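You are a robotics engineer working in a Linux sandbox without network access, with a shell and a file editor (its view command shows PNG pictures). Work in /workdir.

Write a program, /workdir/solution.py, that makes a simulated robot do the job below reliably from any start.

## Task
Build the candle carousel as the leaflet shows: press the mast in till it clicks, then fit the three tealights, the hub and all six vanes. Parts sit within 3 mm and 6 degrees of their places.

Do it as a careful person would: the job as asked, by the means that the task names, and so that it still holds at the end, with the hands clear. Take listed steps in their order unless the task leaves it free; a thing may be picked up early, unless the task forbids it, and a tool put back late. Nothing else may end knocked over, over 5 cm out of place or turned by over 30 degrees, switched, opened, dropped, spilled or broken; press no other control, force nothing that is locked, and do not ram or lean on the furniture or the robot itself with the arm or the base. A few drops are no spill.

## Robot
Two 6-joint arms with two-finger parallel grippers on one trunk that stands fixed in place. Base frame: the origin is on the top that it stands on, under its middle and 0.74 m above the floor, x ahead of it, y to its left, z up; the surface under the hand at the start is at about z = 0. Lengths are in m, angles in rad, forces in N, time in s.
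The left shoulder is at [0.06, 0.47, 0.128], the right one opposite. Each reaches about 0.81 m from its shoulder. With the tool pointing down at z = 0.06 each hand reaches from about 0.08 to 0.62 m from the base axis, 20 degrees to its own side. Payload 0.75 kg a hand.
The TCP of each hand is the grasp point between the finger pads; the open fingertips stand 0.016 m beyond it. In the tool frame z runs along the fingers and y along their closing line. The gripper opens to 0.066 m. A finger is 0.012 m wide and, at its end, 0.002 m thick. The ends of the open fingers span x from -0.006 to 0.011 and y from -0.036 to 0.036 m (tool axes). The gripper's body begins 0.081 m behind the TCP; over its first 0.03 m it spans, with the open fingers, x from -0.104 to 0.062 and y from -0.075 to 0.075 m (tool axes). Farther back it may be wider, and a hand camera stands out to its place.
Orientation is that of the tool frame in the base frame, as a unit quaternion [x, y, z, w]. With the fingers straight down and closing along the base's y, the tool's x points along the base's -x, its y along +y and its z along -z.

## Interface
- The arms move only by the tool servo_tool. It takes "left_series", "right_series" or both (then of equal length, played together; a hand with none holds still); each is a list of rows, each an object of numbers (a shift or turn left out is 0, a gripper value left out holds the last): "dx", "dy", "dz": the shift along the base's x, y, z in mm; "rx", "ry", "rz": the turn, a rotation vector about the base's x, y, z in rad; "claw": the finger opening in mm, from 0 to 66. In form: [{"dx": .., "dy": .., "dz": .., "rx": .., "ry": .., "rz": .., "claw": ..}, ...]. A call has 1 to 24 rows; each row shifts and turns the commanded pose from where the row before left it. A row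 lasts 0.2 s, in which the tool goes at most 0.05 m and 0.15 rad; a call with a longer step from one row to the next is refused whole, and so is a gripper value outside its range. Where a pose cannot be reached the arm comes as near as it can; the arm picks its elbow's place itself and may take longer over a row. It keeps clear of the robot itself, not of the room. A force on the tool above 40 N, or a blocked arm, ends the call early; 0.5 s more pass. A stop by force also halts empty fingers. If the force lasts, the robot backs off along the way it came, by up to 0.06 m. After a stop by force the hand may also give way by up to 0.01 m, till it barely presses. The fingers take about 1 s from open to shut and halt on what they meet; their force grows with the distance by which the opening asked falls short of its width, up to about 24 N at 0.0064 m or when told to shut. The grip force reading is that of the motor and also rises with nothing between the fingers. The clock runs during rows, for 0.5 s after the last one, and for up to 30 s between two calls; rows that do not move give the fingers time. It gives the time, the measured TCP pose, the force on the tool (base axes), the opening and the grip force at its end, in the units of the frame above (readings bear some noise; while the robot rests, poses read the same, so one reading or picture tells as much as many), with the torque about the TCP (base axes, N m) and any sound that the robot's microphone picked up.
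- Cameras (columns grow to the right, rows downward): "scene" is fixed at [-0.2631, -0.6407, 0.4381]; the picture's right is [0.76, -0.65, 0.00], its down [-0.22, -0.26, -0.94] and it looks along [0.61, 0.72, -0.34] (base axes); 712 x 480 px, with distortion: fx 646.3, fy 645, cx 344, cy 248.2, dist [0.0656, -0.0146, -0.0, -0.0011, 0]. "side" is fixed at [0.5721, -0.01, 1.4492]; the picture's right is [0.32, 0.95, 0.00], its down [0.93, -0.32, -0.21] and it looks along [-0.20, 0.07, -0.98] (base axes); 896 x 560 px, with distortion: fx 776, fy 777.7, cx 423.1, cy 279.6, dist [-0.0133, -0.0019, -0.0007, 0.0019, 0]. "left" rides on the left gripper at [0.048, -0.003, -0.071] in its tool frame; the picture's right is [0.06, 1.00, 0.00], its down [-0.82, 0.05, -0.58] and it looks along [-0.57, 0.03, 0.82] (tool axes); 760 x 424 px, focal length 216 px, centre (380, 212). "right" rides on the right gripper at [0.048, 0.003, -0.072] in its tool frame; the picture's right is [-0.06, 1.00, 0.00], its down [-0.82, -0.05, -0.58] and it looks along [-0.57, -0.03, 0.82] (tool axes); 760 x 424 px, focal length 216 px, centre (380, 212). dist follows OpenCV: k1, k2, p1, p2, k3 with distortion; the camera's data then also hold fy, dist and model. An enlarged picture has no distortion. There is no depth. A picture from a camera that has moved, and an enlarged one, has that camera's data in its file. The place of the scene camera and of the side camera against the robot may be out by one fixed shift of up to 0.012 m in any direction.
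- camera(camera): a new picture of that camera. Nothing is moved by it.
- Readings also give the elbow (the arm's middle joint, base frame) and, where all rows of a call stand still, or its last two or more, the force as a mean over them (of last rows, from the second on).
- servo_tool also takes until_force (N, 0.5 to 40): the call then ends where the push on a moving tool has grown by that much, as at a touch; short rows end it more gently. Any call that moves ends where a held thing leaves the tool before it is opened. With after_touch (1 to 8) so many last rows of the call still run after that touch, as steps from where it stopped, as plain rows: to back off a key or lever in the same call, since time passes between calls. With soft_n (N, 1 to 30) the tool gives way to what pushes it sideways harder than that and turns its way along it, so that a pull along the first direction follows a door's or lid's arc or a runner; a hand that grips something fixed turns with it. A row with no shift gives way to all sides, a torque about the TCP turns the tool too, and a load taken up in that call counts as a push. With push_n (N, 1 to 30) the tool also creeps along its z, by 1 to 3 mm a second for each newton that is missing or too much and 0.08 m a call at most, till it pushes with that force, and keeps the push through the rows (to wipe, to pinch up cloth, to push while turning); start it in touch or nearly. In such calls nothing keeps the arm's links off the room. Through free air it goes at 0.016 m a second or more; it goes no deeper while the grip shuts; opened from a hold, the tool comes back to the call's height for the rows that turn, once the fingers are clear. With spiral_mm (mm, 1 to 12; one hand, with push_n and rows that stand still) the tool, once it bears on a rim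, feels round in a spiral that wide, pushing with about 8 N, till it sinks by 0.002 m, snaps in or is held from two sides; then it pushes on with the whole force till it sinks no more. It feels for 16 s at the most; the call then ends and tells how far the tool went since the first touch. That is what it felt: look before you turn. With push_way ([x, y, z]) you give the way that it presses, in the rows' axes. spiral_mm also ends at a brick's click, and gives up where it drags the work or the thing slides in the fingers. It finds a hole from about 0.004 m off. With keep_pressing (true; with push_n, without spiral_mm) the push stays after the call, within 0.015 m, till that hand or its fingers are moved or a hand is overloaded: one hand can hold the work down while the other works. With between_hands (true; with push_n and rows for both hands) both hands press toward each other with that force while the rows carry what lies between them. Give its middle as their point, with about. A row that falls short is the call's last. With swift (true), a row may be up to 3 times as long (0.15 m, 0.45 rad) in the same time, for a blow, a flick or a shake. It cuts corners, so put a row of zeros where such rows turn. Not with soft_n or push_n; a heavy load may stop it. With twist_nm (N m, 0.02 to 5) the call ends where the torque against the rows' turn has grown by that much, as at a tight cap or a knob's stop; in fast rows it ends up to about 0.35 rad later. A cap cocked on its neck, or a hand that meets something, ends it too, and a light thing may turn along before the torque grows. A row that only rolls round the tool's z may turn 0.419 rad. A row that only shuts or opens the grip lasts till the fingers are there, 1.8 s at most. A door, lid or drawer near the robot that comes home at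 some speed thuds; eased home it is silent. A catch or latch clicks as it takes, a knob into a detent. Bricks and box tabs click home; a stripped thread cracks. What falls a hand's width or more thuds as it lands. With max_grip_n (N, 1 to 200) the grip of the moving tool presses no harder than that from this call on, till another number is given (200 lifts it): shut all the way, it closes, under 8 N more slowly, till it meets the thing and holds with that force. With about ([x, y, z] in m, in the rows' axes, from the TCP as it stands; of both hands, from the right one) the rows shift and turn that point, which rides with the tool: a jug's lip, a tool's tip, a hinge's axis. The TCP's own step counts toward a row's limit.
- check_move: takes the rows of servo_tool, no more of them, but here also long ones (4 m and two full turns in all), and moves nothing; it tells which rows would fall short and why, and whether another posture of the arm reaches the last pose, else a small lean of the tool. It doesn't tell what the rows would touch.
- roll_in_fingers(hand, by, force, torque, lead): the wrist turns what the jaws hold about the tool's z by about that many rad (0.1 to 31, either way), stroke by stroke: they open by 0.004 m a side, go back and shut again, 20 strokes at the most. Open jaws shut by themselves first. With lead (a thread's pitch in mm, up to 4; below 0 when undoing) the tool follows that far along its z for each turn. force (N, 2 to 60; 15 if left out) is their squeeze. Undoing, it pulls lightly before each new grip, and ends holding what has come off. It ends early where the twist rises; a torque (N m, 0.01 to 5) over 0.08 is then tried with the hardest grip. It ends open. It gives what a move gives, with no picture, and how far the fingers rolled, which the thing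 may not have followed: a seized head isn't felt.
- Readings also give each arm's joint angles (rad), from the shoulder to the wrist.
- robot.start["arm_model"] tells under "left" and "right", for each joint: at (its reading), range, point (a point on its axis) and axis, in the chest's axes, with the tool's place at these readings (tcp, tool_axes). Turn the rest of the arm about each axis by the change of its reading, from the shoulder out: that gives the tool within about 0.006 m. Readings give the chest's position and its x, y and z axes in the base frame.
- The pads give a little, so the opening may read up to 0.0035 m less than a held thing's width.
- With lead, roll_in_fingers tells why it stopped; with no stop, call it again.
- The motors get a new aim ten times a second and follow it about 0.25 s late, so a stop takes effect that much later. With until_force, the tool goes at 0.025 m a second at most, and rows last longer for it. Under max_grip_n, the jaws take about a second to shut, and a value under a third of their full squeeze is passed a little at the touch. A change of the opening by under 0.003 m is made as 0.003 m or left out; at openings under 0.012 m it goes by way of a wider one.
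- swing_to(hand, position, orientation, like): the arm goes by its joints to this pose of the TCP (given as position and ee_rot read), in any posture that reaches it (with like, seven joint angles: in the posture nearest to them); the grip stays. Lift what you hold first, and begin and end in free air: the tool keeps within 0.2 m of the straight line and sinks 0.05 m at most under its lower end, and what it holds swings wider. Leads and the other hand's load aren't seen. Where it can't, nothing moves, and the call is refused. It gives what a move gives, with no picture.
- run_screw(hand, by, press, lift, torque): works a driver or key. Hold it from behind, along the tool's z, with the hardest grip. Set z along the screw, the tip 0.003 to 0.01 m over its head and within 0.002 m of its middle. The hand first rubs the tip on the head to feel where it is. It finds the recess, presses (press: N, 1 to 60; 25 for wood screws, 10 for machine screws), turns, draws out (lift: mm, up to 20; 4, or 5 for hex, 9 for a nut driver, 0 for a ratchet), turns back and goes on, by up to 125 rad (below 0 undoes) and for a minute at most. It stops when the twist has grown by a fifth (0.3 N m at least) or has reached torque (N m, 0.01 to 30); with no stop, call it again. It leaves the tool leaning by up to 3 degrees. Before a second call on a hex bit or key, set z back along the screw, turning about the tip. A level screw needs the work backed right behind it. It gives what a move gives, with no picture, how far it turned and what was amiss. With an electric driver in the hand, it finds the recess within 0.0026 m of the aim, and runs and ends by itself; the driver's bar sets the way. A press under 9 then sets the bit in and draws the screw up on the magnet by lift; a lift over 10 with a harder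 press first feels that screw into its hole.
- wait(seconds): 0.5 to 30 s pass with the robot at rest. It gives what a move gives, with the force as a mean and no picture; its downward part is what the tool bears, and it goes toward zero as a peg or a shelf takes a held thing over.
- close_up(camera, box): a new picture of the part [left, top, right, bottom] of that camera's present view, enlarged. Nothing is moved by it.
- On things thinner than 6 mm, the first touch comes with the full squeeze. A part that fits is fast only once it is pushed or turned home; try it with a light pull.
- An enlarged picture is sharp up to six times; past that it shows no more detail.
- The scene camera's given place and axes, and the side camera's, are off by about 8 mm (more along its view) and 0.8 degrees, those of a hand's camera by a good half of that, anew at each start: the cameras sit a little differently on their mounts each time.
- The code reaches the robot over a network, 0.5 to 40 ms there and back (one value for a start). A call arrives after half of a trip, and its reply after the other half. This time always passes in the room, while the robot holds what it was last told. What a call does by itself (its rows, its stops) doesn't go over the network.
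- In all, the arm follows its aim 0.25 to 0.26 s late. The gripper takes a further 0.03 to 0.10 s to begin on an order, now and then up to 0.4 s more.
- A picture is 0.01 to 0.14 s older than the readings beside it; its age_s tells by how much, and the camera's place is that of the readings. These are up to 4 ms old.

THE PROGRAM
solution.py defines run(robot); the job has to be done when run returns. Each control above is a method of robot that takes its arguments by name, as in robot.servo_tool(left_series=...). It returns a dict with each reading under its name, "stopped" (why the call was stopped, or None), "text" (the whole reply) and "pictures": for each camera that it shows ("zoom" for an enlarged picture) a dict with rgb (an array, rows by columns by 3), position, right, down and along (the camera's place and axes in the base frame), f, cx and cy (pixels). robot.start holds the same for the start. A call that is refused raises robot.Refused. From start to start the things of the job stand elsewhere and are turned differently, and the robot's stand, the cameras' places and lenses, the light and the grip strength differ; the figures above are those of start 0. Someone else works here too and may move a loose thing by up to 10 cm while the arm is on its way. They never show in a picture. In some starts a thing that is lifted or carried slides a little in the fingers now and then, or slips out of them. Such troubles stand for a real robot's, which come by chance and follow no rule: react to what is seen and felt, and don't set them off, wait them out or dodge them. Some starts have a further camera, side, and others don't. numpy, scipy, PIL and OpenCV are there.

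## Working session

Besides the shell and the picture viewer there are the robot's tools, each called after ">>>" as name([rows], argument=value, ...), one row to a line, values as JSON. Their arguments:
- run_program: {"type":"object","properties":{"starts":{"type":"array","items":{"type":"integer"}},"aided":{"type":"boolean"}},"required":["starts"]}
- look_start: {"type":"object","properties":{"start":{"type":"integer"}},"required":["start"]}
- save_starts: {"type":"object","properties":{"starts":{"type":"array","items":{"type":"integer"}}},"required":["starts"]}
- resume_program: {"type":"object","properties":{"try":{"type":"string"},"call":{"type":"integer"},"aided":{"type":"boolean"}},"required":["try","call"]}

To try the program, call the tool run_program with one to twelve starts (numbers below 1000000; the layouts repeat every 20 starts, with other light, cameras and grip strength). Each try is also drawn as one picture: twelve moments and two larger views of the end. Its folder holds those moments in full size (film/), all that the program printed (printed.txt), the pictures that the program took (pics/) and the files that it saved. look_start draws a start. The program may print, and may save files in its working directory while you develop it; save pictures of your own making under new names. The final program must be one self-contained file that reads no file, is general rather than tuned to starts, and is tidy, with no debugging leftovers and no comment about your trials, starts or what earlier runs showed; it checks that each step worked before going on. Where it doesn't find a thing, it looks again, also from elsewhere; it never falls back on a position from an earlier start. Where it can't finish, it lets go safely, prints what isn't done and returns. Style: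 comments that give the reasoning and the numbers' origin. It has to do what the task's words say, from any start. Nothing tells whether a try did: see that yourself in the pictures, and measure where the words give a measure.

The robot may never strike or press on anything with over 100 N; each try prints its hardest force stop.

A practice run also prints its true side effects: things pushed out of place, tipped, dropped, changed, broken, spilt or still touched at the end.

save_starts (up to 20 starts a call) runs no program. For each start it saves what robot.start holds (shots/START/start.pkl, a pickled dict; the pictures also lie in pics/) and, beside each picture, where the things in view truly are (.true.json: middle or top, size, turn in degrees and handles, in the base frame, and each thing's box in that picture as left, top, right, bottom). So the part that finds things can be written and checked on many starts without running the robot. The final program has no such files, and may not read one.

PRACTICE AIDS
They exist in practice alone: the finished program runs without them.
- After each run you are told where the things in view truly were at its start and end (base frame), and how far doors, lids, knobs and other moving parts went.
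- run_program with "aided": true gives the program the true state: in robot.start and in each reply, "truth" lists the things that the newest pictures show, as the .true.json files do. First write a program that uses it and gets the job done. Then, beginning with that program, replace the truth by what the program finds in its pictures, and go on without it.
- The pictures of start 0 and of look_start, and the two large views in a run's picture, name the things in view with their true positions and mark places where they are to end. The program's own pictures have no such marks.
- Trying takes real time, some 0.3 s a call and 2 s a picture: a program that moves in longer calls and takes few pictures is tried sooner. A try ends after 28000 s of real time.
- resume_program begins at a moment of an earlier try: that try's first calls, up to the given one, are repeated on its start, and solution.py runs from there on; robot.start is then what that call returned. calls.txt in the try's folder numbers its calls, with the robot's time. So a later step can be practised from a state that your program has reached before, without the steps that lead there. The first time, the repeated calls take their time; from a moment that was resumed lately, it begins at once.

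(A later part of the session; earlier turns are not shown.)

```bash
cd /workdir; cat src/i_grasps.py
```

```text
# --------------------------------------------------------------------------
# Ways to hold each part, and which of them an arm can use where
# --------------------------------------------------------------------------

HOVER = 0.045           # how far back from a grasp the hand stops to look
LIFT = 0.035            # takes a peg out of its hole and over the blocks beside it
OVER = 0.016            # how far over a seat's mouth a part is held for a look
SPARE_OPENINGS = (0.016, 0.011, 0.007)      # beyond a part's width: ample, and for tight places
LEAST_GAP = 1.5 * MM    # about twice the error of a corrected move
MEETING_TURNS = Rotation.from_euler("ZXY", list(itertools.product((-40, -20, 0, 20, 40), (-25, 0, 25), range(0, 360, 30))),
                                    degrees=True).as_matrix()


class Grasp:
    """`hold` is the tool's pose in the part's frame; `seats` tells if the part may be put in its place so."""

    def __init__(self, hold, width, cost=0.0, seats=True):
        self.hold, self.width, self.cost, self.seats = hold, width, cost, seats


def pinches(centre, closing, approach, width, depth, leans, cost=0.0, seats=True):
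    """Grasps on one pair of faces (mm), leaning about the closing line, with the camera on either side.

    The fingertips go `depth` beyond the centre.
    """
    for lean in leans:
        z = rot(closing * lean * DEG) @ approach
        for y in (closing, -closing):
            R = np.c_[np.cross(y, z), y, z]
            hold = frame(R, (np.array(centre) + depth * z) * MM - R @ TIP)
            yield Grasp(hold, width * MM, cost + 0.5 * (lean / 45) ** 2, seats)


def mast_grasps():
    for azimuth in range(0, 180, 20):
        for grasp in pinches((0, 0, 112), heading(azimuth), -Z, 12.5, 3, range(-90, 91, 15)):
            # The camera can't see the foot from straight above it.
            grasp.cost += 3 * (np.linalg.norm(apply(grasp.hold, [0.048, 0, -0.072])[:2]) < 0.035)
            yield grasp
        yield from pinches((0, 0, 60), heading(azimuth), -Z, 12.5, 3, (-120, -90, -60, 60, 90, 120), 1, False)


def hub_grasps():
    for azimuth in range(0, 180, 20):
        yield from pinches((0, 0, 24), heading(azimuth), -Z, 15, 3, range(-45, 46, 15))
        yield from pinches((0, 0, 5), heading(azimuth), Z, 56.2, 3, range(-60, 61, 30), 1, False)


def tealight_grasps():
    """Across the lobes, or from a straight flank to the lobe opposite."""
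    for azimuth in (90, 135, 225):
        closing = heading(azimuth)
        extent = CUP @ closing[:2]
        lobe = CUP[np.argmax(extent)]
        along = lobe - closing[:2] * (lobe @ closing[:2] - (extent.max() + extent.min()) / 2)
        yield from pinches((*along, CUP_HEIGHT - 4), closing, -Z, np.ptp(extent), 3, range(-50, 51, 10))
        # For one that has fallen over.
        yield from pinches((*along, 6), closing, Z, np.ptp(extent), 3, range(-100, 101, 25), 1, False)


def vane_grasps():
    for x in (2, 7, 12):
        yield from pinches((x, 0, 8), Y, -Z, SHANK_WIDTH, 3, range(-60, 61, 15), 0.02 * x)
    for x in (13, 27):
        yield from pinches((x, 0, 3), Y, Z, SHANK_WIDTH, 2, range(-45, 46, 15), 0.5, False)
    for side in (1, -1):
        yield from pinches((14, side * 1, SHANK_HEIGHT / 2), Z, -side * Y, SHANK_HEIGHT, 2, range(-45, 46, 15), 0.5, False)
        yield from pinches((0, side * 1, -8), X, -side * Y, 7, 2, range(-30, 31, 30), 1, False)
    # Across the shank's edges, for one that lies aslant.
    for roll in (-60, -35, -17, 17, 35, 60):
        closing = rot(roll * DEG * X) @ Z
        width = np.abs(closing) @ [0, SHANK_WIDTH, SHANK_HEIGHT]
        for side in (1, -1):
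            yield from pinches((14, 0, SHANK_HEIGHT / 2), closing, side * np.cross(X, closing), width, 2.5,
                               range(-40, 41, 20), 1.2, False)
    for closing, width in ((X, 7), (Y, 5)):
        yield from pinches((0, 0, -9), closing, Z, width, 3, range(-60, 61, 20), 0.6, False)
    # On the petal, 9 mm in from its edge, which leaves all of the shank free for the other hand.
    R = PETAL[:3, :3]
    for x, y, inward in ((40, 8, -90), (40, -8, 90), (54, 5, -130), (54, -5, 130), (57, 0, 180)):
        centre = apply(PETAL, np.array([x, y, 0]) * MM) / MM
        yield from pinches(centre, R @ Z, R @ heading(inward), 1.7, 1, range(-30, 31, 15), 0.2, False)


@functools.cache
def grasps_of(name):
    """Those of a part's grasps in which the closing fingers meet nothing but the two faces."""
    grasps = {"mast": mast_grasps, "hub": hub_grasps, "tealight": tealight_grasps, "vane": vane_grasps}[name]()
    return [g for g in grasps
            if gap_to_hand(inverse(g.hold), SHAPES[name], fingers_shape(round(g.width / MM + 3)), 0.01) > 0.5 * MM]


class Reach:
    """An arm at a part with a grasp: the tool's pose, the angles at the hover before it, and how far to open."""

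    def __init__(self, arm, grasp, tool, hover, cost, seat=None):
        self.arm, self.grasp, self.tool, self.hover, self.cost, self.seat = arm, grasp, tool, hover, cost, seat
        self.opening = None


def awkwardness(q):
    """Grows toward a straight elbow or wrist, where the calibration and the control are at their worst."""
    return 0.08 / (q[..., 2] - 0.4) + 0.08 / (np.abs(q[..., 4]) - 0.15) + 0.04 * q[..., 3] ** 2


def reaches(arm, grasps, pose, up, seat=None):
    """The grasps of a part at a pose that are in an arm's reach, also `up` higher and drawn back."""
    if not grasps:
        return []
    tools = pose @ np.array([g.hold for g in grasps])
    q = arm.angles(np.array([tools, tools @ shift(z=-HOVER), shift(z=up) @ tools]), 1)
    cost = awkwardness(q[0]) + np.where(np.abs(q - q[0]).max((0, 2)) < 0.8, 0, np.nan)
    cost += seat.cost if seat else 0
    return [Reach(arm, g, tools[k], q[1 if seat is None else 2, k], cost[k] + g.cost / 2, seat)
            for k, g in enumerate(grasps) if np.isfinite(cost[k])]


def cheapest(options, check, count, tries=150):
    """Check options from the cheapest on, till `count` have passed; the check may add to their cost."""
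    passed = []
    for option in sorted(options, key=lambda o: o.cost)[:tries]:
        if len(passed) >= count and option.cost > passed[count - 1].cost:
            break
        if check(option):
            passed = sorted(passed + [option], key=lambda o: o.cost)
    return passed[:count]


class Seat:
    """Where a part is to go: a pose on a support, entered from `depth` above; the hub may first have to `spin`."""

    def __init__(self, support, local, depth, cost=0.0, spin=0.0):
        self.support, self.local, self.depth, self.cost, self.spin = support, local, depth, cost, spin

    @property
    def pose(self):
        return self.support.pose @ turn(Z, self.spin) @ self.local


class Pair:
    """A pick and a placing; with a `meeting`, they are for different hands."""

    def __init__(self, pick, placing):
        self.pick, self.placing, self.meeting = pick, placing, None

    @property
    def cost(self):
        return self.pick.cost + self.placing.cost + (self.meeting[0].cost if self.meeting else 0)


def beside(grasp):
    """How far to open a hand that is close beside the other."""
    return min(max(grasp.width + 0.013, 0.016), WIDE_OPEN)


@functools.cache
def hands_apart(first, second):
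    """Whether either of two hands can come and go while the other holds the same part."""
    for mine, theirs in ((first, second), (second, first)):
        fingers = fingers_shape(round(beside(mine) / MM))
        for back, shape in itertools.product((0, 0.012, 0.028), (fingers_shape(round(theirs.width / MM)), GRIPPER)):
            if gap_to_hand(inverse(mine.hold @ shift(z=-back)) @ theirs.hold, shape, fingers, 0.005) < 2.5 * LEAST_GAP:
                return False
    return True


def about_mast(angle):
    return BASE_POSE @ turn(Z, angle) @ inverse(BASE_POSE)


class Planner:
    def __init__(self, scene):
        self.scene, self.arms = scene, scene.arms

    def has_room(self, reach, thing):
        """Whether the hand fits round the part and can come and go; chooses the opening."""
        arm, scene = reach.arm, self.scene
        # A part that is already held a little deeper than planned may drop the last bit into its seat.
        tool = shift(z=0.004 * (arm.held is thing)) @ reach.tool
        pose = tool @ inverse(reach.grasp.hold)
        others = [t for t in scene.standing() if t is not thing]
        if reach.seat and reach.seat.spin:
            others = [Thing(t.name, t.shape, about_mast(reach.seat.spin) @ t.pose) if t in scene.rotor() else t for t in others]
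        best = -1
        for spare in SPARE_OPENINGS:
            opening = min(max(reach.grasp.width + spare, 0.014), WIDE_OPEN)
            gap = 1
            for back in (0, 0.012, 0.028):
                if gap > 0:
                    gap = min(gap, scene.hand_gap(tool @ shift(z=-back), opening,
                                                  others + [Thing(thing.name, thing.shape, pose)]))
            if gap > best + 1 * MM:
                best, reach.opening = gap, opening
            if gap > 2 * LEAST_GAP:
                break
        if best < LEAST_GAP or scene.hand_gap(shift(z=0.02) @ reach.tool, reach.grasp.width, others) < LEAST_GAP:
            return False
        link_gap = scene.link_gap(arm, np.array([arm.angles(reach.tool, 1), reach.hover])).min()
        reach.cost += LEAST_GAP / best + max(0.05 - link_gap, 0) / 0.05
        return link_gap > 0.012

    def picks(self, arm, thing, grasps, count):
        return cheapest(self.ways_to_take(arm, thing, grasps), lambda reach: self.has_room(reach, thing), count)

    def ways_to_take(self, arm, thing, grasps):
        options = reaches(arm, grasps, thing.pose, LIFT)
        for reach in options:
            reach.cost += 2 * ((arm, reach.grasp) in thing.shunned)
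        return options

    def placings(self, arm, thing, grasps, seats):
        """For each grasp that can, its best way to a seat."""
        options = [reach for seat in seats for reach in reaches(arm, grasps, seat.pose, seat.depth + OVER, seat)]
        for reach in options:
            reach.cost += 2 * ((arm, reach.grasp) in thing.shunned)
        return [best for grasp in grasps for best in
                cheapest([o for o in options if o.grasp is grasp], lambda reach: self.has_room(reach, thing), 1, 3)]

    def direct(self, thing, seats, holding=None, check=lambda pair: True):
        """The best pick (or the grasp that a hand is `holding`) and placing in one grasp; None if there is none."""
        grasps, pairs = [g for g in grasps_of(thing.name) if g.seats], []
        for arm in [holding.arm] if holding else self.arms:
            picks = {reach.grasp: reach for reach in ([holding] if holding else self.ways_to_take(arm, thing, grasps))}
            pairs += [Pair(picks[placing.grasp], placing) for seat in seats
                      for placing in reaches(arm, list(picks), seat.pose, seat.depth + OVER, seat)]
        room, best, checks = {holding: True}, None, 0
        for pair in sorted(pairs, key=lambda p: p.cost):
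            if best and pair.cost >= best.cost or checks > 150:
                break
            for reach in (pair.pick, pair.placing):
                if reach not in room:
                    room[reach], checks = self.has_room(reach, thing), checks + 0.25
                if not room[reach]:
                    break
            else:
                if not best or pair.cost < best.cost:
                    checks += 1
                    if check(pair) and (not best or pair.cost < best.cost):
                        best = pair
        return best

    def spots(self, thing):
        """Free places on the board, in reach of both arms, to stand a part on."""
        others = cKDTree(np.vstack([apply(t.pose, t.shape.corners)[:, :2] for t in self.scene.standing() if t is not thing]))
        spots = []
        for x, y in itertools.product((-0.13, -0.1, -0.06), np.arange(-0.2, 0.21, 0.04)):
            free = min(others.query([x, y])[0], math.hypot(x - self.scene.base.pose[0, 3], y) - BASE_RADIUS * MM)
            if free > thing.shape.radius + 0.008:
                spots.append((abs(y) + 0.2 * max(0.05 - free, 0) / 0.05, x, y))
        return [Seat(self.scene.board, shift(x, y, BOARD_TOP) @ turn(Z, spin * DEG), 0.0, cost)
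                for cost, x, y in sorted(spots)[:4] for spin in range(0, 360, 30)]

    def by_way_of_board(self, thing, seats, holding=None):
        """A pick, and a place to stand the part on from which another grasp can seat it."""
        onward = {}

        def leads_on(pair):
            spot = pair.placing.seat
            if spot not in onward and len(onward) < 16:
                pose, thing.pose = thing.pose, spot.pose
                onward[spot] = self.direct(thing, seats)
                thing.pose = pose
            return onward.get(spot) is not None

        return self.direct(thing, self.spots(thing), holding, leads_on)

    def meeting(self, giver, given, taker, taken, thing):
        """Where two hands can hold a part at once, with these grasps: (giver's reach, taker's reach), or None."""
        scene = self.scene
        # The hands face each other across the robot, and neither points upward.
        z1, z2 = given.hold[:3, 2], taken.hold[:3, 2]
        across = unit(z1 - z2)
        down = unit(np.cross(across, np.cross(z1 + z2 + 0.01 * given.hold[:3, 0], across)))
        toward = SIDE[giver.side] * Y
        R = (MEETING_TURNS @ np.c_[toward, -Z, np.cross(toward, -Z)] @ np.c_[across, down, np.cross(across, down)].T)
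        R = R[((R @ z1)[:, 2] < 0.2) & ((R @ z2)[:, 2] < 0.2)]
        middle = (giver.calibration.base[1, 3] + taker.calibration.base[1, 3]) / 2
        places = np.array(list(itertools.product((-0.17, -0.11, -0.03), middle + np.arange(-2, 3) * 0.11, (0.08, 0.13, 0.2, 0.27))))
        places = places[np.minimum(scene.cloud().query(places)[0], scene.room_gap(places)) > 0.05]
        poses = np.tile(np.eye(4), (len(places), len(R), 1, 1))
        poses[..., :3, :3], poses[..., :3, 3] = R, places[:, None] - R @ thing.shape.centre
        poses = poses.reshape(-1, 4, 4)
        hands = (giver, given), (taker, taken)
        # Low is better: what slips from there stays near.
        cost = 4 * poses[:, 2, 3] + sum(awkwardness(arm.angles(poses @ grasp.hold, 1)) for arm, grasp in hands)
        order = np.argsort(cost)[:min(600, np.isfinite(cost).sum())]
        for batch in np.split(order, range(40, len(order), 40)):
            q = np.array([arm.angles(np.array([poses[batch] @ g.hold, poses[batch] @ g.hold @ shift(z=-HOVER)]), 1)
                          for arm, g in hands])
            free = np.abs(q[:, 0] - q[:, 1]).max((0, 2)) < 0.8
            for (arm, grasp), angles in zip(hands, q):
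                if free.any():
                    free[free] = scene.arm_gap(arm, angles[:, free], beside(grasp), False, False).min(0) > ROUTE_MARGIN
            for k in np.flatnonzero(free):
                pose, points = poses[batch[k]], apply(poses[batch[k]], thing.shape.outposts())
                balls = [arm_balls(arm, q[i, 0, k], beside(grasp), False) for i, (arm, grasp) in enumerate(hands)]
                if (min(scene.room_gap(points).min(), scene.cloud().query(points)[0].min()) > ROUTE_MARGIN + 4 * MM
                        and min(ball_gap(*(b[:LINK_BALLS] for b in balls[i]), *balls[1 - i]) for i in (0, 1)) > 0.01):
                    both = (Reach(giver, given, pose @ given.hold, q[0, 0, k], cost[batch[k]]),
                            Reach(taker, taken, pose @ taken.hold, q[1, 1, k], 0))
                    both[0].opening, both[1].opening = beside(given), beside(taken)
                    return both
        return None

    def from_hand_to_hand(self, thing, seats, holding=None, twice=False):
        """A pick for one hand (or the grasp it is `holding`), and a placing for the other, that can meet.

        A vane whose shank the first grasp blocks is passed `twice`: first to a pinch on its petal.
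        """
        grasps, pairs = grasps_of(thing.name), []
        for giver in [holding.arm] if holding else self.arms:
            picks = [holding] if holding else self.picks(giver, thing, grasps, 14)
            placings = picks and self.placings(giver if twice else giver.other, thing, [g for g in grasps if g.seats], seats)
            if twice and placings:
                last = min(placings, key=lambda reach: reach.cost)
                placings = [Reach(giver.other, g, None, None, last.cost + g.cost + 2 * ((giver.other, g) in thing.shunned), last.seat)
                            for g in grasps if g.width < 3 * MM and hands_apart(g, last.grasp)]
            pairs += [Pair(pick, placing) for pick in picks for placing in placings]
        pairs = (p for p in sorted(pairs, key=lambda p: p.cost) if hands_apart(p.pick.grasp, p.placing.grasp))
        best = None
        for count, pair in enumerate(itertools.islice(pairs, 25)):
            if best and (count > 5 or pair.cost + 0.8 > best.cost):
                break
            pair.meeting = self.meeting(pair.pick.arm, pair.pick.grasp, pair.placing.arm, pair.placing.grasp, thing)
            if pair.meeting and (not best or pair.cost < best.cost):
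                best = pair
        return best

    def plan(self, thing, seats, holding=None):
        """How to get a part nearer to its seat: in one grasp if possible, else in two."""
        pair = self.direct(thing, seats, holding) if not holding or holding.grasp.seats else None
        if not pair and thing.shape in (TEALIGHT, HUB) and (not holding or holding.grasp.seats):
            pair = self.by_way_of_board(thing, seats, holding)
        return (pair or self.from_hand_to_hand(thing, seats, holding)
                or (self.from_hand_to_hand(thing, seats, holding, True) if thing.shape is VANE else None))

    def drag(self, arm, tool, angle):
        """Angles that carry a tool round the mast, as far toward `angle` as the arm can go and draw back from."""
        spins = np.linspace(0, angle, 2 + int(abs(angle) / 0.1))
        tools = np.array([about_mast(spin) @ tool for spin in spins])
        q = arm.angles(np.array([tools, tools @ shift(z=-HOVER)]), 1)
        steady = np.abs(np.diff(q, axis=1, prepend=q[:, :1])).max((0, 2)) < 0.3
        count = np.cumprod(steady).sum()
        if count:
            centres, radii = arm_balls(arm, q[:, :count])
            count = np.cumprod((self.scene.room_gap(centres) - radii).min((0, 2)) > 0.01).sum()
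        return q[0, 1:count], spins[max(count - 1, 0)]

    def crank(self, arms, angle):
        """The best reach round a seated vane's shank for turning the hub by about `angle`: (reach, vane), or None."""
        options = []
        for arm, vane in itertools.product(arms, self.scene.seated("vane")):
            for reach in reaches(arm, [g for g in grasps_of("vane") if g.seats], vane.pose, 0):
                done = abs(self.drag(arm, reach.tool, angle)[1])
                reach.cost, reach.vane = reach.cost + 3 * (abs(angle) - done), vane
                if done > min(abs(angle) / 2, 0.3):
                    options.append(reach)
        best = cheapest(options, lambda reach: self.has_room(reach, reach.vane), 1)
        return best[0] if best else None
```

```bash
cd /workdir; cat src/j_hands.py
```

```text
# --------------------------------------------------------------------------
# Picking up, handing over and putting in place, each checked by eye
# --------------------------------------------------------------------------

POSTURE_DOUBT = prior(np.array([1, 1, 0.7]) * MM, 0.5 * DEG)    # how far two postures of the calibrated arms disagree
EMPTY = 0.4 * MM        # shut fingers read less than this; on a petal they read 0.8 mm


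class Lost(Trouble):
    """A part is not where it was believed to be."""

    def __init__(self, thing):
        super().__init__("the %s is not where it was" % thing.name)
        self.thing = thing


def loosened(information, by):
    """A belief after some more doubt has come in."""
    return np.linalg.inv(np.linalg.inv(information + prior(0.005, 0.15)) + np.linalg.inv(by))


def turned_belief(information, R):
    both = np.kron(np.eye(2), R)
    return both @ information @ both.T


def is_home(thing, seat):
    """Within the 3 mm and 6 degrees allowed, less the error of a measurement (and a vane's droop)."""
    distance, angle = pose_change(thing.shape, seat.pose, thing.pose)
    log("off seat", thing.name, "%.1f mm %.1f deg" % (distance / MM, angle / DEG), difference(seat.pose, thing.pose)[:3] / MM)
    if thing.shape is VANE:
        return distance < 1.8 * MM and angle < 4 * DEG
    return distance < 2.7 * MM and angle < 5 * DEG


def in_slot(thing, seat):
    """Whether a vane has its peg at least partly in a slot."""
    distance, angle = pose_change(thing.shape, seat.pose, thing.pose)
    return thing.shape is VANE and distance < PEG_LENGTH * MM and angle < 20 * DEG


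def rotor_spin(view, rotor, held):
    """How far the rotor is turned from where it is believed to be, by where the petals' pink shows."""
    points, _, colours = VANE.skin(6, True)
    spins = np.arange(0, 360, 2) * DEG
    petals = np.array([apply(rotor[0].pose @ turn(Z, spin) @ SLOTS[0], points[colours == PINK]) for spin in spins])
    pixels, depth = view.project(petals)
    seen = view.inside(pixels, depth)
    seen[seen] = view.unhidden(petals[seen], held)
    x, y = np.moveaxis(np.clip(pixels, 0, view.size - 1).astype(int), -1, 0)
    pink = ((view.mask(PINK)[y, x] / 255 - 0.4) * seen).mean(1)
    # Pink counts for a turn where a slot has a vane, and against it where it has none.
    filled = [round(yaw(vane.seat.local) / (60 * DEG)) % 6 for vane in rotor[1:]]
    score = sum(np.roll(pink, -30 * k) * (1 if k in filled else -0.5) for k in range(6))
    log("rotor", "%.0f %.2f %.2f" % (wrapped(spins[np.argmax(score)]) / DEG, score.max(), score[0]))
    # A turn that explains the picture hardly better is no reason to give up the belief.
    return wrapped(spins[np.argmax(score + 0.15 * (np.abs(wrapped(spins)) < 20 * DEG))])


class Hands(Cell):
    def __init__(self, robot):
        super().__init__(robot)
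        self.planner = Planner(self.scene)

    def close_look(self, arm, thing):
        return self.look(arm, thing.middle, thing.shape.radius + 0.008)

    def refit(self, thing, views, belief, riders=()):
        """Fit a thing near where it is believed to be, then farther off; tells whether it is there."""
        movers, things = [thing, *riders], self.scene.things
        expected = [mover.pose for mover in movers]
        best = Fit(), expected, belief
        for reaches, belief in (((3, 2, 1.5, 1), belief), ((10, 7, 4, 2.5, 1.5, 1), loosened(belief, prior(0.006, 0.15)))):
            for mover, pose in zip(movers, expected):
                mover.pose = pose
            fit = fit_edges([(view, thing) for view in views], movers, things, reaches, belief)
            if fit.share > best[0].share + 0.1 * (best[0].share > thing.shape.least_share):
                best = fit, [mover.pose for mover in movers], belief
            if fit.share > 0.8:
                break
        fit, poses, belief = best
        found = fit.share > thing.shape.least_share and fit.count >= 25
        log("refit", thing.name, "share %.2f" % fit.share, fit.count, difference(expected[0], poses[0]) / [MM, MM, MM, DEG, DEG, DEG])
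        for mover, pose in zip(movers, poses if found else expected):
            mover.pose = pose
        if found:
            thing.information = fit.information + belief
        keep(self, "view", views, thing)
        return found

    def sight(self, arm, thing):
        return self.refit(thing, [self.close_look(arm, thing)], loosened(thing.information, POSTURE_DOUBT))

    def sight_held(self, arm, view=None):
        """Measure how the part lies in the fingers: they fix it across their faces, but it may slide between them."""
        thing, view = arm.held, view or self.close_look(arm, arm.held)
        belief = turned_belief(prior(np.array([1, 0.5, 1]) * MM, np.array([2, 4, 2]) * DEG), arm.pose[:3, :3])
        for swung in (0, 20, -20, 40, -40) if arm.opening > EMPTY else (0,):
            thing.pose = arm.pose @ shift(*TIP) @ turn(Y, swung * DEG) @ shift(*-TIP) @ arm.grip
            if self.refit(thing, [view], belief):
                arm.grip = inverse(arm.pose) @ thing.pose
                return
        thing.pose = arm.pose @ arm.grip
        raise Lost(thing)

    def sight_rotor(self, arm, view=None):
        """Measure the hub on its needle, where it tips by two degrees and spins at a touch. Gives its turn."""
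        scene = self.scene
        scene.reseat()
        hub, *vanes = scene.rotor()
        before = yaw(hub.pose)
        view = view or self.close_look(arm, hub)
        belief = prior(1 * MM, np.array([1.5, 1.5, 6]) * DEG)
        if vanes:
            spin = rotor_spin(self.look(arm), scene.rotor(), [a.held for a in self.arms if a.held])
            spins = [0, spin] if abs(spin) < 10 * DEG else [spin]
        else:
            spins = np.array([0, 15, -15, 30]) * DEG
        agreement = []
        for spin in spins:
            trial = [Thing(t.name, t.shape, about_mast(spin) @ t.pose) for t in scene.rotor()]
            others = [t for t in scene.things if t not in scene.rotor()]
            agreement.append(fit_edges([(view, trial[0])], trial, others + trial, (3, 2, 1.5), belief).agreement)
        scene.spin_rotor(spins[np.argmax(np.array(agreement) + 0.02 * (np.array(spins) == 0))])
        self.refit(hub, [view], belief, vanes)
        hub.seat.local = shift(*hub.seat.local[:3, 3]) @ turn(Z, yaw(hub.pose))
        return wrapped(yaw(hub.pose) - before)

    def await_rotor(self, arm):
        """Watch the hub till it has come to rest."""
        for count in range(10):
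            if count:
                arm.call(self.robot.wait, seconds=1.0)
            if abs(self.sight_rotor(arm)) < (2 if count else 4) * DEG:
                break
        self.scene.reseat()

    def shut(self, arm, width):
        """Close the fingers; tells whether they have met something of this width."""
        arm.send(np.array([arm.command] * 2), 0.0)
        log("shut on", "%.1f of %.1f" % (arm.opening / MM, width / MM), arm.reply[arm.side + "_finger_force"])
        # The pads give by up to 3.5 mm.
        return max(width - 0.0045, EMPTY) < arm.opening < width + 0.003

    def open(self, arm, opening):
        arm.held = None
        arm.send(np.array([arm.command] * 2), opening)

    def let_go(self, arm, opening):
        self.open(arm, opening)
        self.draw_back(arm)

    def draw_back(self, arm):
        arm.go(arm.pose @ shift(z=-0.012), 0.006, rest=0)
        arm.go(arm.pose @ shift(z=0.012 - HOVER), 0.02)

    def reach_in(self, reach, thing):
        """From the hover, bring the open fingers round a part. Tells whether they have got there."""
        arm, tool = reach.arm, thing.pose @ reach.grasp.hold
        arm.go(tool @ shift(z=-0.014), 0.02, within=1 * MM)
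        arm.go(tool, 0.006, within=1.3 * MM)
        log("at grasp", (apply(arm.pose, TIP) - apply(tool, TIP)) / MM)
        return arm.miss(tool) < 3 * MM

    def take(self, reach, thing):
        arm = reach.arm
        if not (self.reach_in(reach, thing) and self.shut(arm, reach.grasp.width)):
            thing.shunned.add((arm, reach.grasp))
            self.let_go(arm, reach.opening)
            raise Trouble("the fingers missed the " + thing.name)
        # The closing fingers draw the part to their middle.
        grip = inverse(arm.pose) @ thing.pose
        grip[1, 3] -= apply(grip @ reach.grasp.hold, TIP)[1]
        arm.held, arm.grip, arm.grasp = thing, grip, reach.grasp
        thing.pose = arm.pose @ grip

    def pick(self, reach, thing):
        arm, planned = reach.arm, thing.pose
        self.travel(arm, reach.hover, reach.opening)
        if not self.sight(arm, thing):
            raise Lost(thing)
        distance, angle = apart(planned @ reach.grasp.hold, thing.pose @ reach.grasp.hold)
        if distance > 0.005 or angle > 8 * DEG:
            raise Trouble("the %s has shifted" % thing.name)
        self.take(reach, thing)
        arm.go(shift(z=0.004) @ arm.pose, 0.004, rest=0)
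        arm.go(shift(z=LIFT - 0.004) @ arm.pose, 0.012)
        self.sight_held(arm)

    def hand_over(self, giving, taking):
        giver, taker, thing = giving.arm, taking.arm, giving.arm.held
        self.travel(giver, giving.hover)
        self.travel(taker, taking.hover, taking.opening, meeting=True)
        if not self.sight(taker, thing):
            thing.shunned.add((taker, taking.grasp))
            raise Lost(thing)
        giver.grip = inverse(giver.pose) @ thing.pose
        self.take(taking, thing)
        self.let_go(giver, giving.opening)
        self.sight_held(taker)

    def aim(self, arm, seat):
        """One picture of the held part and its seat: what is off in the calibration then cancels."""
        scene, thing, over, support = self.scene, arm.held, arm.pose, seat.support
        scene.reseat()
        if thing.shape is HUB and support.shape is MAST:
            # The hub hides the needle below it, so draw it aside, away from the camera.
            with contextlib.suppress(Trouble):
                arm.go(shift(*-0.042 * unit(over[:3, 0] * [1, 1, 0]) + 0.005 * Z) @ over, 0.02)
        view = self.look(arm, (apply(seat.pose, thing.shape.entry) + thing.middle) / 2, 0.065)
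        self.sight_held(arm, view)
        if support.shape is HUB:
            if abs(self.sight_rotor(arm, view)) > 10 * DEG:
                raise Trouble("the hub has turned")
            # The peg will right the hub; and should it have drawn the hub up, it has to push it down again.
            seen, known = (apply(pose, HUB_TOP * MM * Z) for pose in (support.pose, support.seat.pose))
            support.pose = shift(*np.clip(seen - known, -0.002, 0.002)) @ support.seat.pose
        elif support is not scene.board:
            # Where it is too much hidden, its known place is good to a millimetre as well.
            self.refit(support, [view], prior(np.array([1, 1, 0.5]) * MM, 0.2 * DEG))

    def lower(self, arm, seat, height, step, within=None):
        """Take the held part to this height over its seat. Gives the height that it has got to."""
        point = apply(arm.grip, arm.held.shape.entry)
        goal = shift(z=height) @ seat.pose @ inverse(arm.grip)
        arm.go(goal, step, within, point)
        miss = apply(arm.pose, point) - apply(goal, point)
        log("lowered to", "%.0f" % (height / MM), miss / MM, difference(goal, arm.pose)[3:] / DEG, arm.reply[arm.side + "_contact_force"])
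        return height + miss[2]

    def enter(self, arm, seat):
        """Get the held part a little way into its seat; if it stays on the rim, look and aim again."""
        for _ in range(4):
            self.aim(arm, seat)
            if np.linalg.norm((arm.held.pose - seat.pose)[:2, 3]) > 0.01:
                self.lower(arm, seat, seat.depth + OVER, 0.02)
            self.lower(arm, seat, seat.depth + 0.003, 0.008, 0.9 * MM)
            # The arm gives about 1 mm per newton, so a part on the rim is pressed with some 6 N only.
            if self.lower(arm, seat, max(seat.depth - 0.007, -0.001), 0.003) < max(seat.depth - 0.003, 0.003):
                return
            self.lower(arm, seat, seat.depth + 0.01, 0.006)
        raise Trouble("the %s doesn't go in" % arm.held.name)

    def push_down(self, arm, seat):
        """Aim below the seat, which presses by as many newtons as millimetres, till the part is down."""
        # A vane jams at any height at which it is let go, and the hub tips away under it by a millimetre.
        for below in (0.003, 0.007) if arm.held.shape is VANE else (0.001, 0.005):
            if self.lower(arm, seat, -below, 0.003) < 0.001:
                break

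    def press_home(self, arm):
        """Push the mast down till its catch is heard; such a push fit takes 30 N at the most."""
        for force in (18, 24, 30):
            if not arm.snapped:
                arm.call(self.robot.servo_tool, **{arm.side + "_series": [{}] * 7}, push_n=force, push_way=[0, 0, -1])
        arm.anchor()

    def place(self, reach):
        """Put the held part in its seat and open the fingers."""
        arm, seat, thing = reach.arm, reach.seat, reach.arm.held
        self.travel(arm, reach.hover)
        arm.snapped = False
        self.enter(arm, seat)
        # From here on the part is safer let go than drawn out again.
        with contextlib.suppress(Trouble):
            if thing.shape is MAST:
                self.lower(arm, seat, -0.001, 0.003)
                self.press_home(arm)
            elif seat.depth > 0.007:
                self.push_down(arm, seat)
        self.open(arm, reach.opening)
        thing.pose, thing.shunned = seat.pose, set()

    def press_again(self, vane):
        """Push a vane on into its slot; pulling it out would lift the hub off with it. Gives the arm."""
        grasps = [g for g in grasps_of("vane") if g.seats]
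        reach = min((r for arm in self.arms for r in self.planner.picks(arm, vane, grasps, 1)),
                    key=lambda r: r.cost, default=None)
        if not reach:
            raise Trouble("a vane that stands too high is out of reach")
        arm, local = reach.arm, inverse(vane.seat.pose) @ vane.pose
        self.travel(arm, reach.hover, reach.opening)
        if abs(self.sight_rotor(arm)) > 10 * DEG:
            raise Trouble("the hub has turned")
        vane.pose = vane.seat.pose @ local
        self.sight(arm, vane)
        self.take(reach, vane)
        with contextlib.suppress(Trouble):
            self.lower(arm, vane.seat, -0.007, 0.003)
        self.let_go(arm, reach.opening)
        return arm

    def second_look(self, arm, thing, views):
        """Add a close view of a thing from another side."""
        for arm in (arm, arm.other):
            goal = self.viewpoint(arm, thing, 0.07, unlike=[view.pose[:3, 3] for view in views])
            if goal is not None and not arm.held:
                with contextlib.suppress(Trouble):
                    self.travel(arm, goal)
                    return views.append(self.seat_look(arm, thing))

    def seat_look(self, arm, thing):
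        """A close view of a seated part; of a vane, together with the hub."""
        if thing.shape is VANE:
            return self.look(arm, apply(thing.pose, 0.02 * X), 0.075)
        return self.close_look(arm, thing)

    def sits(self, arm, thing):
        """Whether a part is home in its seat. Raises Lost if it is gone."""
        views = [self.seat_look(arm, thing)]
        for again in (False, True):
            self.scene.reseat()
            if again:
                self.second_look(arm, thing, views)
            if thing.shape is VANE:     # it is judged against the hub as the same picture shows it
                views = views[-1:]
                self.sight_rotor(views[0].arm, views[0])
            found = self.refit(thing, views, prior(1.5 * MM, 2 * DEG))
            if found and is_home(thing, thing.seat):
                return True
        if not found:
            raise Lost(thing)
        return False

    def drag_rotor(self, arm, angle):
        """With the open fingers round a seated vane, turn the hub. Caged so, it neither jams nor runs on."""
        path, done = self.planner.drag(arm, arm.pose, angle)
        log("drag", angle / DEG, done / DEG)
        if len(path):
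            for q in path[[len(path) // 2, -1]]:
                if ball_gap(*arm_balls(arm, q), *arm_balls(arm.other, arm.other.q)) < 0.06:
                    self.park(arm.other, make_way=False)
            arm.follow(path, rest=2)
            self.scene.spin_rotor(done)

    def turn_rotor(self, arms, angle):
        reach = self.planner.crank(arms, angle)
        if not reach:
            raise Trouble("the hub can't be turned")
        arm = reach.arm
        if arm.other.held:
            self.park(arm.other)
        self.travel(arm, reach.hover, reach.opening)
        if abs(self.sight_rotor(arm)) > 10 * DEG:
            raise Trouble("the hub has turned")
        if self.reach_in(reach, reach.vane):
            self.drag_rotor(arm, angle)
        self.draw_back(arm)
        self.await_rotor(arm)
```

```bash
cd /workdir; cat src/k_job.py; cat dev/xlib.py dev/x_full.py dev/build.py dev/wd.py
```

```text
# --------------------------------------------------------------------------
# The job: the leaflet's steps in their order, and what to do when one fails
# --------------------------------------------------------------------------

KIT = {"mast": 1, "tealight": 3, "hub": 1, "vane": 6}     # in the leaflet's order
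TRIES_A_PART = 6


class Job(Hands):
    def __init__(self, robot):
        super().__init__(robot)
        self.leads = []             # places where a part has gone missing
        self.inspected = set()      # kinds of parts that have been seen complete

    def facing(self, arm):
        """The direction from the mast to an arm's shoulder."""
        x, y = (arm.calibration.base - BASE_POSE)[:2, 3]
        return math.atan2(y, x)

    def free_seats(self, name):
        scene = self.scene
        if name == "mast":
            local = shift(z=(BASE_HEIGHT - SOCKET_DEPTH) * MM)
            return [Seat(scene.base, local @ turn(Z, k * 30 * DEG), SOCKET_DEPTH * MM) for k in range(12)]
        if name == "hub":
            # At best with a slot 30 degrees to either side of the left arm, which fits most vanes.
            local = shift(z=(MAST_LENGTH - NEEDLE_LENGTH) * MM) @ turn(Z, self.facing(self.left) + 30 * DEG)
            return [Seat(scene.seated("mast")[0], local @ turn(Z, k * 20 * DEG), NEEDLE_LENGTH * MM, 0.2 * (k % 3 > 0))
                    for k in range(18)]
        support, places, depth = ((scene.base, POCKETS, POCKET_DEPTH) if name == "tealight"
                                  else (scene.seated("hub")[0], SLOTS, PEG_LENGTH))
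        seats = [Seat(support, local, depth * MM) for local in places
                 if not any(np.allclose(local, part.seat.local) for part in scene.seated(name))]
        if name == "vane" and scene.seated(name):
            # An arm reaches the slots within some 40 degrees of its own side; others have to be brought there.
            for direction in [self.facing(arm) + aside * DEG for arm in self.arms for aside in (-25, 0, 25)]:
                spin, seat = min(((wrapped(direction - yaw(s.pose)), s) for s in seats if not s.spin),
                                 key=lambda entry: abs(entry[0]))
                if abs(spin) > 15 * DEG:
                    seats.append(Seat(support, seat.local, seat.depth, 0.6 + 0.3 * abs(spin), spin))
        return seats

    def missing(self):
        return {name: count - sum(part.name == name for part in self.scene.parts) for name, count in KIT.items()}

    def take_stock(self, views, **region):
        """Add the missing parts that some views show. Gives places where others may be."""
        found, hints = find_parts(views, self.scene, self.missing(), list(self.scene.parts), **region)
        self.scene.parts += found
        for part in found:
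            if part.name == "tealight" or part.name == "vane" and self.scene.rotor():
                part.seat = next((seat for seat in self.free_seats(part.name)
                                  if not seat.spin and (is_home(part, seat) or in_slot(part, seat))), None)
        log("found", [(t.name, t.middle / MM) for t in found], "hints", hints)
        return hints

    def look_around(self, place):
        """Look for missing parts round a place, from up to four sides."""
        marker, views = Thing("place", VANE, shift(*place - VANE.centre)), []
        arms = sorted((arm for arm in self.arms if not arm.held), key=lambda arm: np.linalg.norm(arm.pose[:3, 3] - place))
        # Beside the mast, a part may also have stayed on the rotor.
        top = 0.22 if self.scene.rotor() and np.linalg.norm(place[:2]) < 0.15 else 0.075
        for back in (0.13, 0.1, 0.16, 0.1):
            for arm in arms:
                goal = self.viewpoint(arm, marker, back, unlike=[view.pose[:3, 3] for view in views])
                if goal is not None:
                    with contextlib.suppress(Trouble):
                        self.travel(arm, goal, WIDE_OPEN)
                        views.append(self.look(arm))
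                        break
            if len(views) >= 2:
                self.drop_absent(views)
                self.take_stock(views, low=place[:2] - 0.17, high=np.r_[place[:2] + 0.17, top])
                if not any(self.missing().values()):
                    break

    def drop_absent(self, views):
        """Forget the loose parts that should show well in some views and don't."""
        for part in self.scene.loose():
            trial, others = copy.copy(part), [t for t in self.scene.things if t is not part]
            near = [view for view in views if np.linalg.norm(view.pose[:3, 3] - part.middle) < 0.33]
            fit = fit_edges([(view, trial) for view in near], [trial], others, (3, 2, 1.5), prior(1.5 * MM, 2 * DEG))
            if fit.count > 120 and fit.share < 0.8 * part.shape.least_share:
                log("absent", part.name, part.middle / MM, fit.share, fit.count)
                self.scene.parts.remove(part)

    def search(self):
        """Look over the whole table again, and then closely wherever it shows a trace of a missing part."""
        views = [view for arm in self.arms if not arm.held for view in self.sweep(arm, SURVEY)]
        self.drop_absent(views)
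        self.follow_up(self.take_stock(views))

    def follow_up(self, hints):
        for place in hints:
            if any(self.missing().values()) and all(np.linalg.norm(place - p.middle) > 0.03 for p in self.scene.parts):
                self.look_around(place)

    def choose(self, name):
        """The loose part of a kind to go next, and the plan for it.

        Those on top go first, then those near the mast, which the petals would later be in the way of.
        """
        def covered(part):
            points = apply(part.pose, part.shape.skin(4)[0]) + 0.008 * Z
            return any(other.shape.distance(apply(inverse(other.pose), points)).min() < 0
                       for other in self.scene.loose() if other is not part)

        seats = self.free_seats(name)
        for part in sorted(self.scene.loose(name),
                           key=lambda p: covered(p) + 0.1 * len(p.shunned) + np.linalg.norm(p.middle[:2])):
            pair = self.planner.plan(part, seats)
            if pair:
                log("PLAN", name, part.middle / MM, describe(pair))
                return part, pair
        raise Trouble("no %s can be taken" % name)

    def fetch(self, name):
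        for _ in range(4):
            part, pair = self.choose(name)
            if not pair.placing.seat.spin:
                break
            self.turn_rotor(self.arms, pair.placing.seat.spin)
        self.pick(pair.pick, part)
        return pair.pick.arm

    def deliver(self, arm):
        """Bring the held part to its seat, or to a place from which that can be done."""
        part = arm.held
        for _ in range(6):
            holding = Reach(arm, Grasp(inverse(arm.grip), arm.grasp.width, seats=arm.grasp.seats), None, None, 0)
            pair = self.planner.plan(part, self.free_seats(part.name), holding)
            log("DELIVER", part.name, pair and describe(pair))
            if not pair:
                break
            if pair.meeting:
                self.hand_over(*pair.meeting)
                arm = arm.other
            elif pair.placing.seat.spin:
                self.turn_rotor([arm.other], pair.placing.seat.spin)
            else:
                self.place(pair.placing)
                return self.release(arm, part, pair.placing.seat)
        self.lay_down(arm)

    def release(self, arm, part, seat):
        """Draw back from a placed part, and count it as done only if it is seen to sit."""
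        scene = self.scene
        part.information = prior(1.5 * MM, np.array([0.5, 0.5, 3]) * DEG)
        if seat.support is not scene.board and (part.shape is not MAST or arm.snapped):
            part.seat = self.free_seats("mast")[0] if part.shape is MAST else seat
        self.draw_back(arm)
        if part in scene.rotor():
            self.await_rotor(arm)
        if part.seat and part.shape is MAST:
            # Once it has clicked it is locked, and must not be pulled at whatever the picture says.
            with contextlib.suppress(Lost):
                part.doubtful = not self.sits(arm, part)
        elif part.seat:
            self.check(arm, part)
        scene.reseat()

    def check(self, arm, part):
        """See to it that a seated part is home, or else no longer counts as seated."""
        for presses_left in (2, 1, 0):
            part.doubtful = not self.sits(arm, part)
            if part.doubtful and not in_slot(part, part.seat):
                part.seat = None
                raise Trouble("the %s doesn't sit in its place" % part.name)
            if not (part.doubtful and presses_left):
                return
            with contextlib.suppress(Trouble):
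                arm = self.press_again(part)

    def inspect(self, name):
        """Look over all the parts of a kind once more: fitting one may have disturbed another."""
        for part in self.scene.seated(name):
            self.check(self.watcher(part), part)
            self.scene.reseat()
        self.inspected.add(name)

    def watcher(self, part):
        """An arm whose camera has a part in view; one is brought there if need be."""
        arms = sorted(self.arms, key=lambda arm: np.linalg.norm(arm.pose[:3, 3] - part.middle))
        for arm in arms:
            if self.in_view(arm, part):
                return arm
        for arm in arms:
            goal = self.viewpoint(arm, part, 0.1)
            if goal is not None:
                self.travel(arm, goal, WIDE_OPEN)
                return arm
        raise Trouble("the %s can't be looked at" % part.name)

    def lay_down(self, arm):
        """Set the held part down on a free spot of the board, however it lies in the fingers."""
        part, scene = arm.held, self.scene
        others = cKDTree(np.vstack([apply(t.pose, t.shape.skin(6)[0])[:, :2] for t in scene.standing()]))
        options = []
        for x, y, spin, lean in itertools.product((-0.12, -0.06, 0, 0.06), np.arange(-0.36, 0.37, 0.04),
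                                                  range(0, 360, 45), (0, 30)):
            tool = frame(rot(spin * DEG * Z) @ DOWN @ rot(lean * DEG * Y), (x, y, 0))
            points = apply(tool, np.vstack([apply(arm.grip, part.shape.outposts()), TIP]))
            # Room all round lets it be picked up again; the lower it can be let go, the better.
            room = min(others.query(points[:, :2])[0].min(), (BOARD_HALF - np.abs(points[:, :2])).min() + 0.01,
                       np.linalg.norm(points[:, :2] - BASE_POSE[:2, 3], axis=1).min() - BASE_RADIUS * MM)
            tool[2, 3] = BOARD_TOP + 0.002 - points[:, 2].min()
            options.append((np.ptp(points[:, 2]) - 2 * min(room, 0.03) + 0.02 * abs(y), tool))
        for _, tool in sorted(options, key=lambda option: option[0]):
            q = arm.angles(np.array([shift(z=0.08) @ tool, tool, tool @ shift(z=-HOVER)]), 1)
            if (np.abs(q - q[1]).max() < 0.8 and scene.arm_gap(arm, q[:1], other=False)[0] > ROUTE_MARGIN
                    and scene.hand_gap(tool, WIDE_OPEN, scene.standing()) > 0):
                break
        else:
            raise Trouble("there is no room to lay the %s down" % part.name)
        self.travel(arm, q[0])
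        # Go down by steps, as the part may hang lower than it is believed to.
        for height in np.linspace(0.07, 0, 8):
            arm.go(shift(z=height) @ tool, 0.005)
            if arm.pose[2, 3] > tool[2, 3] + height + 0.004:
                break
        self.let_go(arm, min(arm.opening + 0.025, WIDE_OPEN))
        self.write_off(part)

    def write_off(self, part):
        """Forget where a part is, and note where to look for it."""
        scene = self.scene
        for thing in scene.rotor() if part.shape is HUB and part.seat else [part]:
            scene.parts.remove(thing)
        self.leads.append(np.r_[part.middle[:2], 0.025])

    def get_clear(self):
        """After a step has broken off, take the hands straight out of any tight place."""
        for arm in sorted(self.arms, key=lambda arm: bool(arm.held)):
            if self.scene.arm_gap(arm, arm.q[None])[0] < 0:
                with contextlib.suppress(Trouble):
                    if not arm.held:
                        self.let_go(arm, min(arm.opening + 0.004, WIDE_OPEN))
                    elif self.scene.arm_gap(arm, arm.q[None], other=False)[0] < 0:
                        arm.go(shift(z=0.02) @ arm.pose, 0.006)

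    def resume(self, arm):
        """Go on with the part that a hand should hold; it may have slid, or slipped out."""
        part = arm.held
        try:
            self.sight_held(arm)
        except Lost:
            if arm.opening > EMPTY:
                return self.lay_down(arm)
            self.open(arm, 0.03)
            self.inspected.clear()      # it may have fallen on what was finished
            return self.write_off(part)
        self.deliver(arm)

    def advance(self, name):
        """Do what comes next toward having all parts of a kind in place."""
        holder = next((arm for arm in self.arms if arm.held), None)
        if holder:
            self.resume(holder)
        elif self.leads:
            self.look_around(self.leads.pop())
        elif len(self.scene.seated(name)) == KIT[name]:
            self.inspect(name)
        elif self.scene.loose(name):
            self.deliver(self.fetch(name))
        else:
            self.search()

    def next_step(self, tries):
        for name, count in KIT.items():
            complete = len(self.scene.seated(name)) == count
            if not complete or (count > 1 and name not in self.inspected):
                if tries[name] < TRIES_A_PART * count + 8:
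                    return name
                if not complete and name != "tealight":     # the other parts don't rest on these
                    break
        return None

    def assemble(self):
        tries = collections.Counter()
        while name := self.next_step(tries):
            tries[name] += 1
            try:
                self.advance(name)
            except Trouble as trouble:
                log("TROUBLE", traceback.format_exc(limit=-3))
                if isinstance(trouble, Lost) and all(arm.held is not trouble.thing for arm in self.arms):
                    self.write_off(trouble.thing)
                self.get_clear()
            keep(self, "%s%d" % (name, len(self.scene.seated(name))))

    def build(self):
        self.follow_up(self.take_stock(self.survey()))
        keep(self, "survey")
        self.assemble()

    def finish(self):
        """Leave the hands empty and clear of the work, and say what is not done."""
        for arm in self.arms:
            with contextlib.suppress(Trouble):
                if arm.held:
                    self.lay_down(arm)
        for arm in self.arms:
            with contextlib.suppress(Trouble):
                self.park(arm)
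        for name, count in KIT.items():
            seated = self.scene.seated(name)
            if len(seated) < count:
                print("Not done: %d of %d %s(s) not fitted." % (count - len(seated), count, name))
            if any(part.doubtful for part in seated):
                print("Not sure: a %s may not be quite home." % name)


def run(robot):
    job = Job(robot)
    try:
        job.build()
    except Trouble as trouble:
        print("Stopped early:", trouble)
    job.finish()
import sys,time,pickle,traceback,os; sys.path.insert(0,'/workdir/dev')
from wd import *
np.set_printoptions(precision=2,suppress=True,linewidth=170)
def dump_view(v):
    return dict(rgb=cv2.imencode('.png',v.rgb,[cv2.IMWRITE_PNG_COMPRESSION,1])[1],f=v.f,cx=v.middle[0]+.5,cy=v.middle[1]+.5,pose=v.pose,cast=v.cast,side=v.arm.side,read=v.read_angles,
      blockers=[(b.name,round(abs(b.shape.corners[:,1]).min()*2000),b.pose) for b in v.blockers])
def dump_cal(c):
    return {a.side:(a.calibration.nominal_base,a.calibration.nominal_mount,a.calibration.errors) for a in c.arms}
_logf=None;_P=None;_nv=0
def log(*a):
    global _logf
    if _logf is None:_logf=open('log.txt','w')
    print('%4d %5.0f'%(_P.n,_P.clock) if _P else '',*a,file=_logf,flush=True)
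class Proxy:
    def __init__(s,r):
        global _P
        s.r=r;s.n=0;s.clock=0;s.start=r.start;s.Refused=r.Refused;_P=s;s.last=r.start;s.truth=r.start.get('truth');s.origin=s.truth and board_origin(s.truth)
    def __getattr__(s,k):
        f=getattr(s.r,k)
        def g(**a):
            s.n+=1;o=f(**a)
            if 'left_position' in o:s.clock=o['clock'];s.last=o
            if o.get('truth'):s.truth=o['truth']
            for t in o['text'].split('\n'):
                if any(w in t.lower() for w in('sound','heard','click','thud','microph','slip','left the')):log('TEXT',t)
            return o
        return g
def tdump(t):return {k:(v if k!='seat' or v is None else (v.support.name,v.local,v.depth)) for k,v in t.__dict__.items() if k not in('shape','shunned')}
def keep(c,what,views=None,thing=None):
    global _nv
    if what=='view':
        _nv+=1;os.makedirs('views',exist_ok=True)
        pickle.dump(dict(views=[dump_view(v) for v in views],things=[tdump(t) for t in c.scene.things],index=[t is thing for t in c.scene.things].index(True) if any(t is thing for t in c.scene.things) else -1,n=_P.n,truth=_P.truth,origin=_P.origin),open('views/%03d.pkl'%_nv,'wb'));log('   view',_nv,truth_error(thing));return
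    S=dict(n=_P.n,start=_P.start,last=_P.last,base=tdump(c.scene.base),parts=[tdump(t) for t in c.scene.parts],extra=getattr(c,'extra',None),
      arms=[dict(cal=a.calibration.__dict__,lag=a.lag.__dict__,held=c.scene.parts.index(a.held) if a.held else None,rest={k:v for k,v in a.__dict__.items() if k in('command','casts','grip')},grasp=a.grasp and a.grasp.__dict__) for a in c.arms])
    pickle.dump(S,open('state_%s.pkl'%what,'wb'));log('STATE',what,'call',_P.n)
def restore(robot,path,cls):
    S=pickle.load(open(path,'rb'));now=robot.start;p=Proxy(robot);p.start=S['start'];p.n=S['n'];c=cls(p)
    c.scene.base.__dict__.update(S['base']);c.scene.parts=[]
    for d in S['parts']:
        t=Thing(d['name'],SHAPES[d['name']],d['pose']);t.__dict__.update(d);c.scene.parts.append(t)
    for t in c.scene.parts:
        if t.seat:t.seat=Seat([x for x in c.scene.things if x.name==t.seat[0]][0],*t.seat[1:])
    c.extra=S['extra']
    for a,d in zip(c.arms,S['arms']):
        a.calibration.__dict__.update(d['cal']);a.lag.__dict__.update(d['lag']);a.__dict__.update(d['rest']);a.grasp=d.get('grasp') and Grasp(**d['grasp']);a.held=None if d['held'] is None else c.scene.parts[d['held']]
        a.note(S['last'])
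        if 'left_position' in now:log('resume offset',np.array(now[a.side+'_position'])-S['last'][a.side+'_position']);a.note(now)
    p.last=S['last'];return c
def guarded(f,sec=1500):
    watchdog(sec);t0=time.time()
    try:f()
    except (Exception,Timeout) as e:log(traceback.format_exc());print('EXC',repr(e))
    log('real',time.time()-t0,'cpu',time.process_time())

BBOX={'vane':np.array([.0411,0,.003]),'hub':np.array([0,0,.017]),'tealight':np.array([0,0,.012]),'mast':np.array([0,0,.075]),'base':np.array([0,0,.01])}
def things_of(T):return T['things'] if isinstance(T,dict) else T
def board_origin(T):
    b=[t for t in things_of(T) if 'board' in t['name']];return np.r_[b[0]['centre'][:2],0] if b else None
def truth_error(f):
    try:
        if not _P.truth:return ''
        at=apply(f.pose,BBOX[f.name])+_P.origin
        t=min((t for t in things_of(_P.truth) if f.name in t['name']),key=lambda t:np.linalg.norm(at-t['centre']))
        dy=(yaw(f.pose)/DEG-t['yaw']+{'tealight':90,'base':-90}.get(f.name,0)+180)%360-180
        if f.name=='hub':dy=(dy+30)%60-30
        return 'ERR %s yaw %.1f tilt %.1f/%d true %s %d'%(np.round((at-t['centre'])/MM,1),dy*(f.name!='mast'),tilt(f.pose)/DEG,t['tilt'],np.round((t['centre']-_P.origin)/MM),t['yaw'])
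    except Exception as e:return repr(e)
def describe(p):
    d=lambda r:'%s w%.0f lean%.0f c%.2f'%(r.arm.side[0],r.grasp.width*1e3,math.degrees(math.acos(np.clip(-r.tool[2,2],-1,1))) if r.tool is not None else -1,r.cost)
    s=p.placing.seat
    return '%s -> %s%s on %s yaw %.0f spin %.0f'%(d(p.pick),'MEET(%s) '%d(p.meeting[0]) if p.meeting else '',d(p.placing),s.support.name,yaw(s.pose)/DEG,s.spin/DEG)
_run=run
def run(robot):
    guarded(lambda:_run(Proxy(robot)),3300)
"""python3 dev/build.py [driver.py]  -> solution.py = src modules (+ xlib + dev driver); no driver = final (log lines stripped)"""
import sys,glob,os,re
os.chdir('/workdir')
parts=[open(f).read().rstrip('\n') for f in sorted(glob.glob('src/*.py'))]
if len(sys.argv)>1:parts+=[open(f).read().rstrip('\n') for f in ['dev/xlib.py']+sys.argv[1:]]
s='\n\n\n'.join(parts)+'\n'
if len(sys.argv)==1:s=re.sub(r'(?m)^ *(log|keep)\(.*\n','',s)
open('solution.py','w').write(s)
import py_compile;py_compile.compile('solution.py',doraise=True,cfile='/tmp/x.pyc');print('built',len(open('solution.py').readlines()),'lines')
import threading, os, sys, time, signal, faulthandler
class Timeout(BaseException): pass
def watchdog(sec):
    def h(*a): raise Timeout()
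    try:
        signal.signal(signal.SIGALRM,h);signal.alarm(int(sec))
    except Exception as e: print('no alarm',e)
    def kill():
        time.sleep(sec+60);sys.stdout.flush();os._exit(3)
    threading.Thread(target=kill,daemon=True).start()
```

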